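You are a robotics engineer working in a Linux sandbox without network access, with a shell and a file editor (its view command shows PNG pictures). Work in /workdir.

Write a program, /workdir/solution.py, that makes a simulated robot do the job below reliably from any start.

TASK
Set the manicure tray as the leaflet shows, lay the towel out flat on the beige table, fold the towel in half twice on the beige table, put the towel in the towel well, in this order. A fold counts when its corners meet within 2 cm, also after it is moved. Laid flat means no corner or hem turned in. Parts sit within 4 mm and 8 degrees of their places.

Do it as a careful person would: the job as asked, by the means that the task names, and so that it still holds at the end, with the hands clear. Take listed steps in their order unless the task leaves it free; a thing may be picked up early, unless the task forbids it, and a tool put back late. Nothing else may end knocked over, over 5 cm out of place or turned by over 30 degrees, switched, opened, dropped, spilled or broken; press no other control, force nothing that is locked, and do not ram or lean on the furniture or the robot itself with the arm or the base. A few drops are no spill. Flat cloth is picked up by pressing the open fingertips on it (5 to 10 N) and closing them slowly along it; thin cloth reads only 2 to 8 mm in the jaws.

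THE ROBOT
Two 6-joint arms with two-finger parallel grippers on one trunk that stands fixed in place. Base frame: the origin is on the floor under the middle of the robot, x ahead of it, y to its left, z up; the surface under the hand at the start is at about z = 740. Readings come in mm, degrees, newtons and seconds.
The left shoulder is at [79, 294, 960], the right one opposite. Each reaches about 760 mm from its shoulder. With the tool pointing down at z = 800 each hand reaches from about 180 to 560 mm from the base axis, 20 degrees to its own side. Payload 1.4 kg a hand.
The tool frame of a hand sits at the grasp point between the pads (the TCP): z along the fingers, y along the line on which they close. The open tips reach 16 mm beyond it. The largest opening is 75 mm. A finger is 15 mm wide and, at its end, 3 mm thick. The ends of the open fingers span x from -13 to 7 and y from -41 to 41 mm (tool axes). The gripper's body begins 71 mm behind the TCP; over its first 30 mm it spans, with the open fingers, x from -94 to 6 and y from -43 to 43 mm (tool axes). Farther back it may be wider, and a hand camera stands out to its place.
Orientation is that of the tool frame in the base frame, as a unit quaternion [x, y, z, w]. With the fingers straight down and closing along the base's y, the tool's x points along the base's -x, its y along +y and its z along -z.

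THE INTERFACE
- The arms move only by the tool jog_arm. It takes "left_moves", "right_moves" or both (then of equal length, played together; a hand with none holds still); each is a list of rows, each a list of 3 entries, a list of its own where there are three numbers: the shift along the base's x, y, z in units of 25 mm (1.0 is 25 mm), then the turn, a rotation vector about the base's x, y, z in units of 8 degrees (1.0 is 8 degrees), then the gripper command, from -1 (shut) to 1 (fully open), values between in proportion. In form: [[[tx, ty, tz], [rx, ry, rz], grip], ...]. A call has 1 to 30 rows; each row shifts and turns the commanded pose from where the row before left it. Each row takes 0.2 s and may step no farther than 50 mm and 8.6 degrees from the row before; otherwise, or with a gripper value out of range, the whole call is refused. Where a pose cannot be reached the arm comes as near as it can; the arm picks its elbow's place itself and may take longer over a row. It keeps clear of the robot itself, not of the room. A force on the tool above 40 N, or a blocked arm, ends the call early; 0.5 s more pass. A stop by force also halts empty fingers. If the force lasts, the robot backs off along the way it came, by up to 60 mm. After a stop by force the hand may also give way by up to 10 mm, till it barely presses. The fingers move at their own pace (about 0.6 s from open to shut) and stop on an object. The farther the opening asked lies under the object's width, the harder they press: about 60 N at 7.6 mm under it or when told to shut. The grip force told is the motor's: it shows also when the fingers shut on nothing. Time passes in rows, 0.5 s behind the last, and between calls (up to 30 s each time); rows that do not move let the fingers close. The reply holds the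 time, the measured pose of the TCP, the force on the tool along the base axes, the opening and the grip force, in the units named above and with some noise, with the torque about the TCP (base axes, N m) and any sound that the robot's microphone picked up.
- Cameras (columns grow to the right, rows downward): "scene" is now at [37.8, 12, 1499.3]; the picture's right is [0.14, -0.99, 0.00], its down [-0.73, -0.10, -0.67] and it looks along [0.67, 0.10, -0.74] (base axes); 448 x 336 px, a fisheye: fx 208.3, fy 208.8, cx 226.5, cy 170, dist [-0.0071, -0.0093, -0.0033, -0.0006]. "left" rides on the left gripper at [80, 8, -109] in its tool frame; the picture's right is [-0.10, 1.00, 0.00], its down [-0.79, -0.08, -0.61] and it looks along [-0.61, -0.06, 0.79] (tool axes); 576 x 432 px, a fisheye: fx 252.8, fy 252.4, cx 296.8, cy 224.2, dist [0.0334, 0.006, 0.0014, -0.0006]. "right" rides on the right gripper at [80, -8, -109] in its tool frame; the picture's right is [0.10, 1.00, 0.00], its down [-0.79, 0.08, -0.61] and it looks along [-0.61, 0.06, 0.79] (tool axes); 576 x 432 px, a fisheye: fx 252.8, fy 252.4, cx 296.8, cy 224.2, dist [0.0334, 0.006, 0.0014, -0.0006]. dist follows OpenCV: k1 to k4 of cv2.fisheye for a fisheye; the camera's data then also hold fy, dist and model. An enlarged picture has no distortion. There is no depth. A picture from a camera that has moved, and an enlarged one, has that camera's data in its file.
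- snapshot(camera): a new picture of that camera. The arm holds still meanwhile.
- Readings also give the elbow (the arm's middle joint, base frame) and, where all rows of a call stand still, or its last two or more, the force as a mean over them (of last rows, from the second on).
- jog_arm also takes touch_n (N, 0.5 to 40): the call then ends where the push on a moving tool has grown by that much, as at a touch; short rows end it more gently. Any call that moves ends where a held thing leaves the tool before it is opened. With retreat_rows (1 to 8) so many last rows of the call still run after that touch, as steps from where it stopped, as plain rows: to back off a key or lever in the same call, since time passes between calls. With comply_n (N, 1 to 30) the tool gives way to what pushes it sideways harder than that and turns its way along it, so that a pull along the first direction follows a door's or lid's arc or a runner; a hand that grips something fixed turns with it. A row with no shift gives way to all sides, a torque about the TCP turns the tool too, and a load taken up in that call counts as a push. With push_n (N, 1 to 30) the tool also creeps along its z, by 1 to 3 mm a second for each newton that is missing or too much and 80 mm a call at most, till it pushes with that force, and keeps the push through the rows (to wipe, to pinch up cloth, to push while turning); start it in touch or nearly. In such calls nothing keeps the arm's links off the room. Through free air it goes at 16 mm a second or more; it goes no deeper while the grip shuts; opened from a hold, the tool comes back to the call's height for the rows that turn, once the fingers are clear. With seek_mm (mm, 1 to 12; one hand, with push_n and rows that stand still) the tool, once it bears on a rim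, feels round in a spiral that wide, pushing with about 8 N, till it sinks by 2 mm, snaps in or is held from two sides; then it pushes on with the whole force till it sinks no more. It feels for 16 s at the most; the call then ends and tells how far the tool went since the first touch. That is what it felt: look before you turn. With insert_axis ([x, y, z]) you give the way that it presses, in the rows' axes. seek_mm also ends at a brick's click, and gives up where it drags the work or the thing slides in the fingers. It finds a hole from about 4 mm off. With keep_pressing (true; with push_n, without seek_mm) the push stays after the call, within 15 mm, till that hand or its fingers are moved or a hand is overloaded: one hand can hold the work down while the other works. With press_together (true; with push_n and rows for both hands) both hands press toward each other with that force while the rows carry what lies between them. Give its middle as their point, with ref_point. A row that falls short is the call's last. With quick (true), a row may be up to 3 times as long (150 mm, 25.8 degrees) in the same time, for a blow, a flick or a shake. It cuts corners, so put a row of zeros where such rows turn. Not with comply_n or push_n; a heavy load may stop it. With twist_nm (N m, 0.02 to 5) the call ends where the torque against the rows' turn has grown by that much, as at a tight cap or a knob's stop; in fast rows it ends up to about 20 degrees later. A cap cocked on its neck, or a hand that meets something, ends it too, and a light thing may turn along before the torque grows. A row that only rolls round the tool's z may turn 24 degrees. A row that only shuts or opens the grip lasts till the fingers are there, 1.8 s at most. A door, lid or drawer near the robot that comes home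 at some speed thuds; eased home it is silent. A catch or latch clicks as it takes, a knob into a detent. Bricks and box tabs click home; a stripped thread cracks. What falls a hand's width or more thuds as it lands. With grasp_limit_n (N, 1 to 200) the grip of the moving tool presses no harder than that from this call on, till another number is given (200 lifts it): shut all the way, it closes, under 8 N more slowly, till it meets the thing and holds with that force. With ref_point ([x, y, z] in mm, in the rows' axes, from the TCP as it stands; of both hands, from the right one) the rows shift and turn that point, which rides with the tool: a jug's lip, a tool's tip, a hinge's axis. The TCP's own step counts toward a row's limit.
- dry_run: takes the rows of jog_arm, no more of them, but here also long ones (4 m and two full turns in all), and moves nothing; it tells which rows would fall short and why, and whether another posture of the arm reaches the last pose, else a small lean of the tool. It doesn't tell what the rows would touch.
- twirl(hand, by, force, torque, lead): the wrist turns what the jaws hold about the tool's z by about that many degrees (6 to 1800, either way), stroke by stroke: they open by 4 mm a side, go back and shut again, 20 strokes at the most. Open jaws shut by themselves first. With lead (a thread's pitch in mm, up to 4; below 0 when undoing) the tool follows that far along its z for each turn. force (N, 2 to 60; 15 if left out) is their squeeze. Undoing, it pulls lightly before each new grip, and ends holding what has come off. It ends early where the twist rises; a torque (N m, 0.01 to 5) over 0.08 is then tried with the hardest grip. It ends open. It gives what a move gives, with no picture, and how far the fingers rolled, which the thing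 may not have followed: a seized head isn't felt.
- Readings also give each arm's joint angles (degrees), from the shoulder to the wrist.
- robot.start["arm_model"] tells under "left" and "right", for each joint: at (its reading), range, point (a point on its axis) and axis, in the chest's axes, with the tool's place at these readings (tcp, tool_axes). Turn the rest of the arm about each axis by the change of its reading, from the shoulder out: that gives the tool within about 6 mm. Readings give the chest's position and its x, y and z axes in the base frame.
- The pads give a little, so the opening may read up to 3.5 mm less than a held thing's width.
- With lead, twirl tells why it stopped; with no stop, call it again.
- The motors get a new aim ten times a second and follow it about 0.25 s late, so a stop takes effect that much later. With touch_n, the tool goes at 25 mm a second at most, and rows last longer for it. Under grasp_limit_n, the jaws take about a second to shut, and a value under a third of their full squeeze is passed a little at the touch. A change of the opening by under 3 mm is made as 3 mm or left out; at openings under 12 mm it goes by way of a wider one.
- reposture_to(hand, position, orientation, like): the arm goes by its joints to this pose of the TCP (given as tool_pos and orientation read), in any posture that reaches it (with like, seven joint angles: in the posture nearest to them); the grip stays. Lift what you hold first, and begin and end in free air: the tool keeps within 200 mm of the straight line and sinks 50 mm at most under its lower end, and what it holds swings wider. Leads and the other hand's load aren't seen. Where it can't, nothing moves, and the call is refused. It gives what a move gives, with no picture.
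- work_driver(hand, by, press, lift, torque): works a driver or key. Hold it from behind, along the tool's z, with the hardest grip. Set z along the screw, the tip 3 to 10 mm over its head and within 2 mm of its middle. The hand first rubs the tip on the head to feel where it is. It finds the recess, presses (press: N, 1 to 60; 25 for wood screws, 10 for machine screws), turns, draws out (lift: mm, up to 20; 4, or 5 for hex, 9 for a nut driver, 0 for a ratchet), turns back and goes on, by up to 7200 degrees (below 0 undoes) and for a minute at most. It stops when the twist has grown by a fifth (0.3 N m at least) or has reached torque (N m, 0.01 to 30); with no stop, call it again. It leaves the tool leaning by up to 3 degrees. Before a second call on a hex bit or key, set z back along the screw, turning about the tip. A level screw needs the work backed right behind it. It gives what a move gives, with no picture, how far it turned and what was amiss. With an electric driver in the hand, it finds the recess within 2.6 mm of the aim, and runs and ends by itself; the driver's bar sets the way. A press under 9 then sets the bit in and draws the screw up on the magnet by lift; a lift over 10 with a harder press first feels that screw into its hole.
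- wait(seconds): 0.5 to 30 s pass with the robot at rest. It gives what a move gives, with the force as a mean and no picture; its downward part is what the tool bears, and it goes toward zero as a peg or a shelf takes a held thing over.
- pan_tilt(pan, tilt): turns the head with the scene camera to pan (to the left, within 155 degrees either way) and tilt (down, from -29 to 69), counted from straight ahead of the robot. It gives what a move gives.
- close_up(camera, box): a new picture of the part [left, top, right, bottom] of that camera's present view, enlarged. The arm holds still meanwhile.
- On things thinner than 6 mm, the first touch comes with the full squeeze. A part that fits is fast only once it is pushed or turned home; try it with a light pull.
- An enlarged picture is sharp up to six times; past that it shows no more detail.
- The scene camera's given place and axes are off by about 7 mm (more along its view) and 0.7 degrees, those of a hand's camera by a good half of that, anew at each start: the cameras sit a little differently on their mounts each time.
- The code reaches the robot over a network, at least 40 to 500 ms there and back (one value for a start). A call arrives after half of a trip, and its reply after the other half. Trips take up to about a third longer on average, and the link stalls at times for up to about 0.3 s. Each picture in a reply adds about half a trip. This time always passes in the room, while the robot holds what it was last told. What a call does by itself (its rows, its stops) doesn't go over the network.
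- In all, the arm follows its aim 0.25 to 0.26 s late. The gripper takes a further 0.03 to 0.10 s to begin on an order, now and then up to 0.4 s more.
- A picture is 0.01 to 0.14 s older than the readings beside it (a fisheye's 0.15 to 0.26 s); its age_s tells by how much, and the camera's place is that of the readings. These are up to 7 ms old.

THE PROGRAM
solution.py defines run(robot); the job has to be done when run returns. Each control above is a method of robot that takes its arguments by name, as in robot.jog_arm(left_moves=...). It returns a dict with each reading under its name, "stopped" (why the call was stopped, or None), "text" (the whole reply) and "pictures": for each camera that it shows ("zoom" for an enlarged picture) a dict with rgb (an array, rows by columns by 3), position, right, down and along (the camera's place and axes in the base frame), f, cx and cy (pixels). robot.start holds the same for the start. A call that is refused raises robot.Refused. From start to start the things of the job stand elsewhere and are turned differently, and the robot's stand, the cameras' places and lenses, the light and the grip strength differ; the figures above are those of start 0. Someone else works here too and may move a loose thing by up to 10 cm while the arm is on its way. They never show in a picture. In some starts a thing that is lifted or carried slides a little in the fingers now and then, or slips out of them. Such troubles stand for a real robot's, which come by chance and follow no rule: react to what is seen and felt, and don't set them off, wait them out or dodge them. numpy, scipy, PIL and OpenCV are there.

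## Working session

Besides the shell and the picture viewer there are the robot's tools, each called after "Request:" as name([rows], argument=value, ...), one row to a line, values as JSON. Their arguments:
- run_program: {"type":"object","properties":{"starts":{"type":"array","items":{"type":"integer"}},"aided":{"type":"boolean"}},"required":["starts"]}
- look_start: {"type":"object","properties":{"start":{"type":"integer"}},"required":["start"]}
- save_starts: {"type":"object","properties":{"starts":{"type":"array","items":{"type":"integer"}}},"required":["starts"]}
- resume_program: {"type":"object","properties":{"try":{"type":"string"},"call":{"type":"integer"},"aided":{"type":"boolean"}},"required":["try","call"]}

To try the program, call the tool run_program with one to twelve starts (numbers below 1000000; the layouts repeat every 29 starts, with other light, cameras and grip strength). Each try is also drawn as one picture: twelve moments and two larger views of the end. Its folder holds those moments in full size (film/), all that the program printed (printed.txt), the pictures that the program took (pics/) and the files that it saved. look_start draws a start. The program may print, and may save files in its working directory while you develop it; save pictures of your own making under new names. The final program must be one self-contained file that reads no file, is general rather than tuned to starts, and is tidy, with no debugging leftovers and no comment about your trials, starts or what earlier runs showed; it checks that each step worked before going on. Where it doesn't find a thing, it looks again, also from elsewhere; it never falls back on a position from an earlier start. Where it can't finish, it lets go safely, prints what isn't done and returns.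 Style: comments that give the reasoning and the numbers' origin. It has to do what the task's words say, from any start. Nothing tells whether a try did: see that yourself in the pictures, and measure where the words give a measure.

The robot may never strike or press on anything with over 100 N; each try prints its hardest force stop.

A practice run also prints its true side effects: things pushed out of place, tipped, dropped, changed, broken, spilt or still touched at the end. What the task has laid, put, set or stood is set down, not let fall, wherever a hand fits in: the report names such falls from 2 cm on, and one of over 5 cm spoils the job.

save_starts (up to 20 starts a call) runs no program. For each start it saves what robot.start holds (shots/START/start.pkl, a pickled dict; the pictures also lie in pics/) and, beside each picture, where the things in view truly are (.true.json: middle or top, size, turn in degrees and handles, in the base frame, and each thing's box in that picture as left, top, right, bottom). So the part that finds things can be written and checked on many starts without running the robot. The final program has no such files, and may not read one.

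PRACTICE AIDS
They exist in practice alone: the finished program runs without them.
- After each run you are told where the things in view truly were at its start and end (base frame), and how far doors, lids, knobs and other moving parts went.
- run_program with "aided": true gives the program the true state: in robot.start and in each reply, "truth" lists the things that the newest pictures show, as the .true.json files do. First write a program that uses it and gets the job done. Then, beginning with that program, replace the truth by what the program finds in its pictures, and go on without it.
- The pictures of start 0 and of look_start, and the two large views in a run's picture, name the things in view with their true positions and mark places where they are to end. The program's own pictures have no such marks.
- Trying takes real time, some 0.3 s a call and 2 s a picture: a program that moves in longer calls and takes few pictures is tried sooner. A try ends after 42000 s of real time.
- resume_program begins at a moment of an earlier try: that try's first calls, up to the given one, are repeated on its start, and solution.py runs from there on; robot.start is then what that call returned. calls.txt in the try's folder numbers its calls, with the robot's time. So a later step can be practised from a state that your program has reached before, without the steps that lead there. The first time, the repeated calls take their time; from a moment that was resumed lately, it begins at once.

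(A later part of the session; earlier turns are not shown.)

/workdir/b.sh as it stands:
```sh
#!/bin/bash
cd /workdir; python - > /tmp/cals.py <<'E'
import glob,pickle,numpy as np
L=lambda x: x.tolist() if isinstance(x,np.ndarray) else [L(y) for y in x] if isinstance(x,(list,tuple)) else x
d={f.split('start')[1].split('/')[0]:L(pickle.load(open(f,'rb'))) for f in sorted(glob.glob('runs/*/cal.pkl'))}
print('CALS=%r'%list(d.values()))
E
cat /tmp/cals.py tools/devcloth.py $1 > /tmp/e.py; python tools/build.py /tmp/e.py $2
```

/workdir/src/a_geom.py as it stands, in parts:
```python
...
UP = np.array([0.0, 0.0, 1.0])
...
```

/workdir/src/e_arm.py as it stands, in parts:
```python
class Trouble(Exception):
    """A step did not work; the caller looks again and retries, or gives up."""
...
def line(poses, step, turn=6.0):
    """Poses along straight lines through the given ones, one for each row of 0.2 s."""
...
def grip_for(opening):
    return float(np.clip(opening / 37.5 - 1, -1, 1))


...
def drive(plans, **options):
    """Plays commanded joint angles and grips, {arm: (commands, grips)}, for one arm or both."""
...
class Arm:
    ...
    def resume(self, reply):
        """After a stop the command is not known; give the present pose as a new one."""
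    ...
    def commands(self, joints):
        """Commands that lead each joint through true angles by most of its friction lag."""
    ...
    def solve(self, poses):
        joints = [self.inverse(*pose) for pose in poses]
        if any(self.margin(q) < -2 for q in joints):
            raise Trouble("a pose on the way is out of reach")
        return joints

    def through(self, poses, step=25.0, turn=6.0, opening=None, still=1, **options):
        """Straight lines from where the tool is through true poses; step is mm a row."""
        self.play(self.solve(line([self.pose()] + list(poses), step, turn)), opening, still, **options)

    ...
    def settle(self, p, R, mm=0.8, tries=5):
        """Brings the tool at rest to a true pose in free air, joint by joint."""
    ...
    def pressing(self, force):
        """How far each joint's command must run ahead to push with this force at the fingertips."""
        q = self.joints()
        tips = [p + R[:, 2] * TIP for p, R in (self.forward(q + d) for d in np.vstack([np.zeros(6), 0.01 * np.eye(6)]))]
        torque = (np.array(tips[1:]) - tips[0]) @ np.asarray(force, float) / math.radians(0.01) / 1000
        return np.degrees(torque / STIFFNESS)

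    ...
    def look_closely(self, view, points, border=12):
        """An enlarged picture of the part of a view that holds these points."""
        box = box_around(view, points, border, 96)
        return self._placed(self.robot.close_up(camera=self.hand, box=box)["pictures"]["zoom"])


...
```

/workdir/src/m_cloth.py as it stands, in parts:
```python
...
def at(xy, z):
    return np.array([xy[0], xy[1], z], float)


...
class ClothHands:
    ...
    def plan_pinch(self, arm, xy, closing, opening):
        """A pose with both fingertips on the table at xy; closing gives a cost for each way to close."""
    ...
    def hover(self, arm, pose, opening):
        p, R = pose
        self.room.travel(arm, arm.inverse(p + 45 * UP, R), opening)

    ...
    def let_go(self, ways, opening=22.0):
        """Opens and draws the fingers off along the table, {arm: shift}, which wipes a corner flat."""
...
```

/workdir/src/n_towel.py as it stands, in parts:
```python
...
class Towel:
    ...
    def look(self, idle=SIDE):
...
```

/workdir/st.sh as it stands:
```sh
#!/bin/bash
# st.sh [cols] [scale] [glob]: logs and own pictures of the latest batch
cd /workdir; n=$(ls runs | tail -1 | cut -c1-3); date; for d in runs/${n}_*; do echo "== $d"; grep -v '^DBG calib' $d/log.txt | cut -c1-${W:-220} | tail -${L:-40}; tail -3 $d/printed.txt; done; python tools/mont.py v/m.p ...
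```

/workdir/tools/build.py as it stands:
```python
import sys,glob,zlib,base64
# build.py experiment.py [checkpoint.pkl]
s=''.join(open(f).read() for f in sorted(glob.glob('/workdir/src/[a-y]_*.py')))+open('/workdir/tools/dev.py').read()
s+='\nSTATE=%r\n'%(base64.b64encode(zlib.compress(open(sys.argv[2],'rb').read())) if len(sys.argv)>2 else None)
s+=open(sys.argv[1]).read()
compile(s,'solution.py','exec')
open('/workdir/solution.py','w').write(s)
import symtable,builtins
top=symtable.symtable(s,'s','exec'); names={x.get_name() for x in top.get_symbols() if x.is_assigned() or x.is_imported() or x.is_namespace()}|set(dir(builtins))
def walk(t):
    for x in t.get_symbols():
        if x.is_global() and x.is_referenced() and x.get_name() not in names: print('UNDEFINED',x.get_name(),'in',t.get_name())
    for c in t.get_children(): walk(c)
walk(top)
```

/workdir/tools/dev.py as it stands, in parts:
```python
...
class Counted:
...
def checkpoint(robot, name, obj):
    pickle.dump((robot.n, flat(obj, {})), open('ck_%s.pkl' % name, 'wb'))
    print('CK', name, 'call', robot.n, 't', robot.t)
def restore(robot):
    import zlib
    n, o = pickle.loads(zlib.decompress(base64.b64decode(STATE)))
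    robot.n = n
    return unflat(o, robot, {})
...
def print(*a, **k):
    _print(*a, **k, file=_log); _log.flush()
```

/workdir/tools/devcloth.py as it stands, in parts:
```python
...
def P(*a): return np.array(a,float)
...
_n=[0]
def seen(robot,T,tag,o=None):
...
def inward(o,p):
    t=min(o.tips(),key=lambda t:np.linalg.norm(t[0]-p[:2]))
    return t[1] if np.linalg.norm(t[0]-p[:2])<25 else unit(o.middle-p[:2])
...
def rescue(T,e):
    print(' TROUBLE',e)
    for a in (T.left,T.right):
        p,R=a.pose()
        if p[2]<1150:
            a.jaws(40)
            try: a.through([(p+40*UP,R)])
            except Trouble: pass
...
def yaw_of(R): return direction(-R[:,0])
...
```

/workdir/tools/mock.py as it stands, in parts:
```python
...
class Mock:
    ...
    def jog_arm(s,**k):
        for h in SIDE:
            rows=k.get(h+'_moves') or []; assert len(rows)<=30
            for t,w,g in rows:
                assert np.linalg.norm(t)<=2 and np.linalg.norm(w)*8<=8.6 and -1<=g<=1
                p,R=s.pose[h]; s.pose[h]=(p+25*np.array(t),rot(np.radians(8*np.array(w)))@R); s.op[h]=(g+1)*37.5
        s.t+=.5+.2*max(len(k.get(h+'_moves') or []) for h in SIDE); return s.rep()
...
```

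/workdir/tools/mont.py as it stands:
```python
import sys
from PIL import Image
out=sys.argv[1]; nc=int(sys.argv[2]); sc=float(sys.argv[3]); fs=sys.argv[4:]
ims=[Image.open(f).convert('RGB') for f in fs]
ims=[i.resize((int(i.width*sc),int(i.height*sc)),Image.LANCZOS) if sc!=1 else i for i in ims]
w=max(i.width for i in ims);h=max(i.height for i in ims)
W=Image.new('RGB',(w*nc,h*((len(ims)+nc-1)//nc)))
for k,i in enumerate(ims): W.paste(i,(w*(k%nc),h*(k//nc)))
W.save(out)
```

View /workdir/v/m.png

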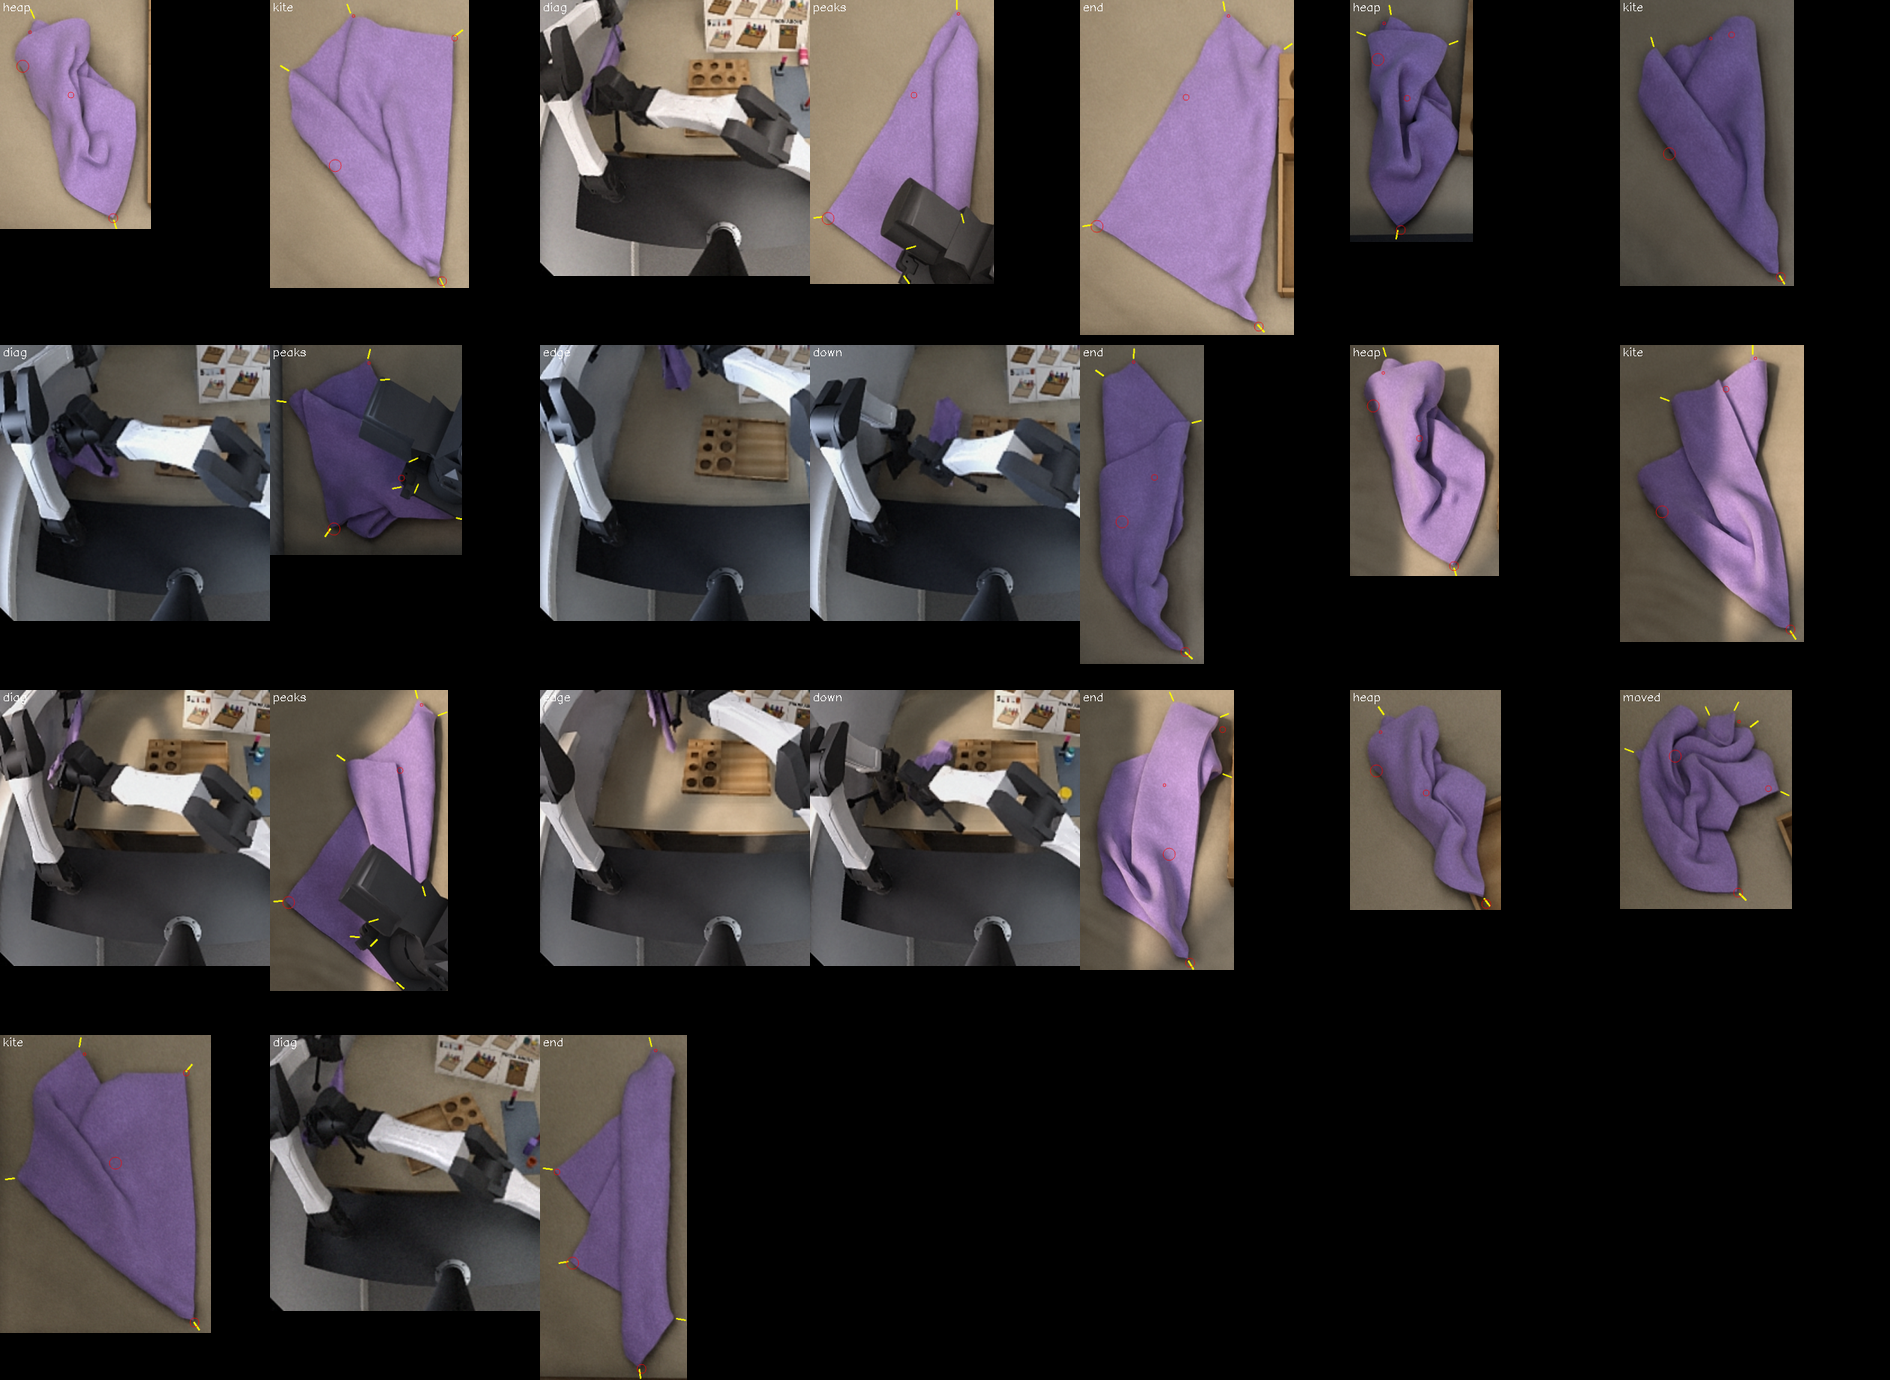

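```bash
cd /workdir && cat >> tools/devcloth.py <<'E'
def handpic(a,tag,size=60):
    v=a.look(); p,R=a.pose(); z=a.look_closely(v,p+R[:,2]*14+np.array([[size,0,0],[-size,0,0],[0,size,0],[0,-size,0]]),0)
    im=cv2.resize(z.rgb,(380,380),interpolation=cv2.INTER_AREA); cv2.putText(im,tag,(3,14),0,.5,(255,255,255),1)
    _n[0]+=1; cv2.imwrite('t%02d.png'%_n[0],im[...,::-1])
def pinch2(H,a,xy,mode,op,force=8,rate=4,push=True,pics=None):
    pose,cost=H.plan_pinch(a,xy,mode,op)
    if pose is None: raise Trouble('no pinch pose')
    H.hover(a,pose,op); p,R=pose
    a.through([(p+12*UP,R)],step=12.0); a.settle(p+12*UP,R,mm=1.5,tries=2)
    way=a.commands(a.solve(line([a.pose(),pose],4.0))); pu=a.pressing([0,0,-force])
    closing=[grip_for(mm) for mm in np.arange(op-rate,4,-rate)]+[-1.0]*3
    if push:
        drive({a:(way+way[-1:],[grip_for(op)]*(1+len(way)))},grasp_limit_n=200); f0=a.force.copy()
        rows=[[[0,0,0],[0,0,0],g] for g in [grip_for(op)]*5+closing][:30]
        r=a.robot.jog_arm(**{a.hand+'_moves':rows},push_n=force); a.grip=-1.0; print('   ',f0,r['text'][:0],r.get('stopped'),[ (k,v) for k,v in r.items() if not k.startswith(('left_','right_','chest','head')) and k not in('text','pictures','truth','stopped','time_s')]); a.resume(r)
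    else:
        drive({a:(way+[way[-1]+pu/2]+[way[-1]+pu]*2,[grip_for(op)]*(3+len(way)))},grasp_limit_n=200); print('   ',a.force,a.pose()[0])
        if pics: handpic(a,pics+' open')
        drive({a:([way[-1]+pu]*len(closing),closing)})
    print(' pinch',a.hand,xy,'op',op,'F',force,'rate',rate,'push',push,'yaw %.0f tilt %.0f'%(yaw_of(R),math.degrees(math.acos(min(1,-R[2,2])))),'->',a.opening,a.force,a.pose()[0]); 
    if pics: handpic(a,pics+' %.1f'%a.opening)
    return a.opening
E
cat > exp13.py <<'E'
def run(robot):
    robot=Counted(robot); rig=restore(robot); T=Towel(rig); H=T.hands; a,b=T.left,T.right
    for k,(mode,inset,op,force,rate,push) in enumerate([(across,25,36,5,5,False),(across,25,36,8,4,True),(across,25,36,10,3.2,False),(across,36,55,7,4,False),(along,36,55,7,4,False),(along,12,50,7,4,False),(across,48,75,7,4,False)]):
        try:
            o,c=seen(robot,T,'look%d'%k); d=inward(o,c[3]); xy=c[3][:2]+inset*d
            w=pinch2(H,a,xy,mode(d),op,force,rate,push,'%d %s'%(k,mode.__name__))
            p,R=a.pose()
            if w>1:
                a.through([(p+40*UP,R)],step=10); print('   lifted',a.opening); handpic(a,'lifted'); a.through([(p+2*UP-at(d,0)*5,R)],step=10)
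            H.let_go({a:P(0,0)},op)
        except Trouble as e: rescue(T,e)
    seen(robot,T,'end'); checkpoint(robot,'end',rig)
E
./b.sh exp13.py runs/021_start0/ck_end.pkl && N=600 python tools/mock.py 0; tail -3 runs/021_start0/calls.txt
```

```text
3.  284.6] op 50 F 7 rate 4 push False yaw -30 tilt 0 -> 5.5 [ 0.6  0.9 -0.6] [451.7 278.3 738. ]
   lifted 5.5
look6 call 175 t 220 [[505, 284, 744], [421, 230, 743], [256, 173, 750], [459, 294, 762]] open 0.28 top 810.0 sides [100 174 236  50] area 239
    [ 0.6  0.9 -0.6] [428.9 254.6 740.6]
 pinch left [432.5 255. ] op 75 F 7 rate 4 push False yaw 60 tilt 0 -> 5.5 [ 0.6  0.9 -0.6] [428.9 254.6 740.6]
   lifted 5.5
end call 194 t 249 [[505, 284, 744], [421, 230, 743], [256, 173, 750], [459, 294, 762]] open 0.28 top 810.0 sides [100 174 236  50] area 239
CK end call 194 t 249.70000000000007

52 146.7 s jog_arm
53 146.8 s snapshot
54 147.2 s close_up
```

Request:
resume_program(try="021_start0", call=54, aided=true)

```text
start 0: the program ran to its end; ended at 368 s after 120 calls; force stops 0; side effects: none; picture: runs/022_start0/film.png
truly, at the start (base frame, mm): manicure tray middle [425.0, 16.0, 752.0], turned -89.0 degrees; hand lotion bottle middle [605.0, -326.0, 768.0], turned -117.0 degrees; cleanser bottle middle [430.0, -504.0, 782.0], turned 74.0 degrees; shine block middle [542.0, -382.0, 782.0], turned 152.0 degrees; salon file middle [522.0, -215.0, 805.0], turned -90.0 degrees; soaking cup middle [308.0, -430.0, 761.0], turned -95.0 degrees; cuticle cream jar middle [244.0, -225.0, 766.0], turned -176.0 degrees; dappen pot middle [470.0, -406.0, 758.0], turned 161.0 degrees; cuticle pusher middle [375.0, -295.0, 806.0], turned -90.0 degrees; towel middle [410.0, 228.0, 764.0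], its own corners [[500.0, 294.0, 744.0], [417.0, 238.0, 743.0], [254.0, 177.0, 750.0], [454.0, 303.0, 762.0]], 28% lying open; beige table top [627.0, -390.0, 740.0], turned -90.0 degrees; towel well top [363.0, 15.0, 746.0], turned -89.0 degrees; manicure board middle [410.0, -255.0, 754.0], turned -90.0 degrees
truly, at the end (base frame, mm): manicure tray middle [425.0, 16.0, 752.0], turned -89.0 degrees; hand lotion bottle middle [605.0, -326.0, 768.0], turned -117.0 degrees; cleanser bottle middle [430.0, -504.0, 782.0], turned 74.0 degrees; shine block middle [542.0, -382.0, 782.0], turned 152.0 degrees; salon file middle [522.0, -215.0, 805.0], turned -90.0 degrees; soaking cup middle [308.0, -430.0, 761.0], turned -95.0 degrees; cuticle cream jar middle [244.0, -225.0, 766.0], turned -176.0 degrees; dappen pot middle [470.0, -406.0, 758.0], turned 161.0 degrees; towel middle [424.0, 243.0, 747.0], its own corners [[618.0, 265.0, 745.0], [522.0, 277.0, 743.0], [227.0, 191.0, 761.0], [349.0, 409.0, 746.0]], 69% lying open; beige table top [627.0, -390.0, 740.0], turned -90.0 degrees; towel well top [363.0, 15.0, 746.0], turned -89.0 degrees
```

```bash
cd /workdir && L=50 ./st.sh 7 0.7
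```

```text
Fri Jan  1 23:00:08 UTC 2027
== runs/022_start0
look0 call 58 t 149 [[646, 193, 746], [537, 250, 743], [232, 152, 757], [365, 369, 750]] open 0.67 top 768.0 sides [122 320 254 331] area 558
    [ 0.8 -0.2  8.3] [368.4 345.1 759.5]
 pinch left [369.9 345.1] op 36 F 5 rate 5 push False yaw -80 tilt 0 -> 0.0 [ 0.6 -1.5  9.8] [369.9 345.8 759.5]
look1 call 73 t 176 [[643, 203, 745], [536, 251, 743], [230, 166, 759], [368, 369, 748]] open 0.67 top 769.0 sides [117 318 245 321] area 561
    [0.6 0.9 3.4]  None [("left joints allow a turn about the tool's z of", [210.0, -30.0])]
 pinch left [373.7 345.2] op 36 F 8 rate 4 push True yaw 100 tilt 0 -> 0.0 [-1.1  1.   3.8] [378.  344.4 760.2]
look2 call 87 t 206 [[643, 203, 745], [536, 251, 743], [230, 169, 759], [366, 370, 748]] open 0.67 top 769.0 sides [117 317 242 323] area 561
    [-1.   0.7 13.6] [368.2 347.2 759. ]
 pinch left [369.6 345.9] op 36 F 10 rate 3.2 push False yaw 100 tilt 0 -> 0.0 [ 1.1  0.8 14.8] [369.7 347.4 759.1]
look3 call 102 t 236 [[642, 206, 745], [536, 252, 743], [230, 168, 758], [362, 369, 747]] open 0.67 top 769.0 sides [115 317 240 324] area 562
    [ 0.4 -0.1 10.9] [367.6 333.8 759.6]
 pinch left [368.  334.2] op 55 F 7 rate 4 push False yaw -80 tilt 0 -> 6.3 [ 0.9  0.  10.7] [370.  334.2 759.4]
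   lifted 3.8
look4 call 119 t 268 [[634, 227, 745], [533, 254, 743], [231, 171, 759], [359, 376, 746]] open 0.67 top 768.0 sides [104 313 241 312] area 566
    [-0.3 -1.6  9.1] [368.3 341.9 758.7]
 pinch left [368.4 341.9] op 55 F 7 rate 4 push False yaw 10 tilt 0 -> 7.7 [ 0.5 -0.7 10.6] [368.3 341.1 758.9]
   lifted 7.3
look5 call 137 t 299 [[634, 225, 746], [535, 257, 743], [232, 172, 761], [355, 388, 745]] open 0.7 top 768.0 sides [103 315 247 323] area 590
    [-1.   1.6 10.4] [359.  377.3 758.9]
 pinch left [358.6 376.5] op 50 F 7 rate 4 push False yaw 20 tilt 0 -> 4.7 [-0.6 -0.4 11. ] [361.2 369.  758.6]
   lifted 4.6
look6 call 156 t 330 [[634, 228, 746], [535, 259, 743], [231, 177, 761], [354, 393, 748]] open 0.7 top 768.0 sides [104 314 247 324] area 595
    [-1.1 -0.5 11.4] [360.6 346.5 759.1]
 pinch left [362.8 345.8] op 75 F 7 rate 4 push False yaw 100 tilt 0 -> 8.7 [-1.6 -1.2 11.7] [363.  345.9 759.1]
   lifted 8.2
end call 174 t 367 [[622, 252, 745], [527, 266, 743], [230, 187, 761], [357, 402, 746]] open 0.69 top 768.0 sides [ 96 307 250 305] area 584
CK end call 174 t 367.2
```

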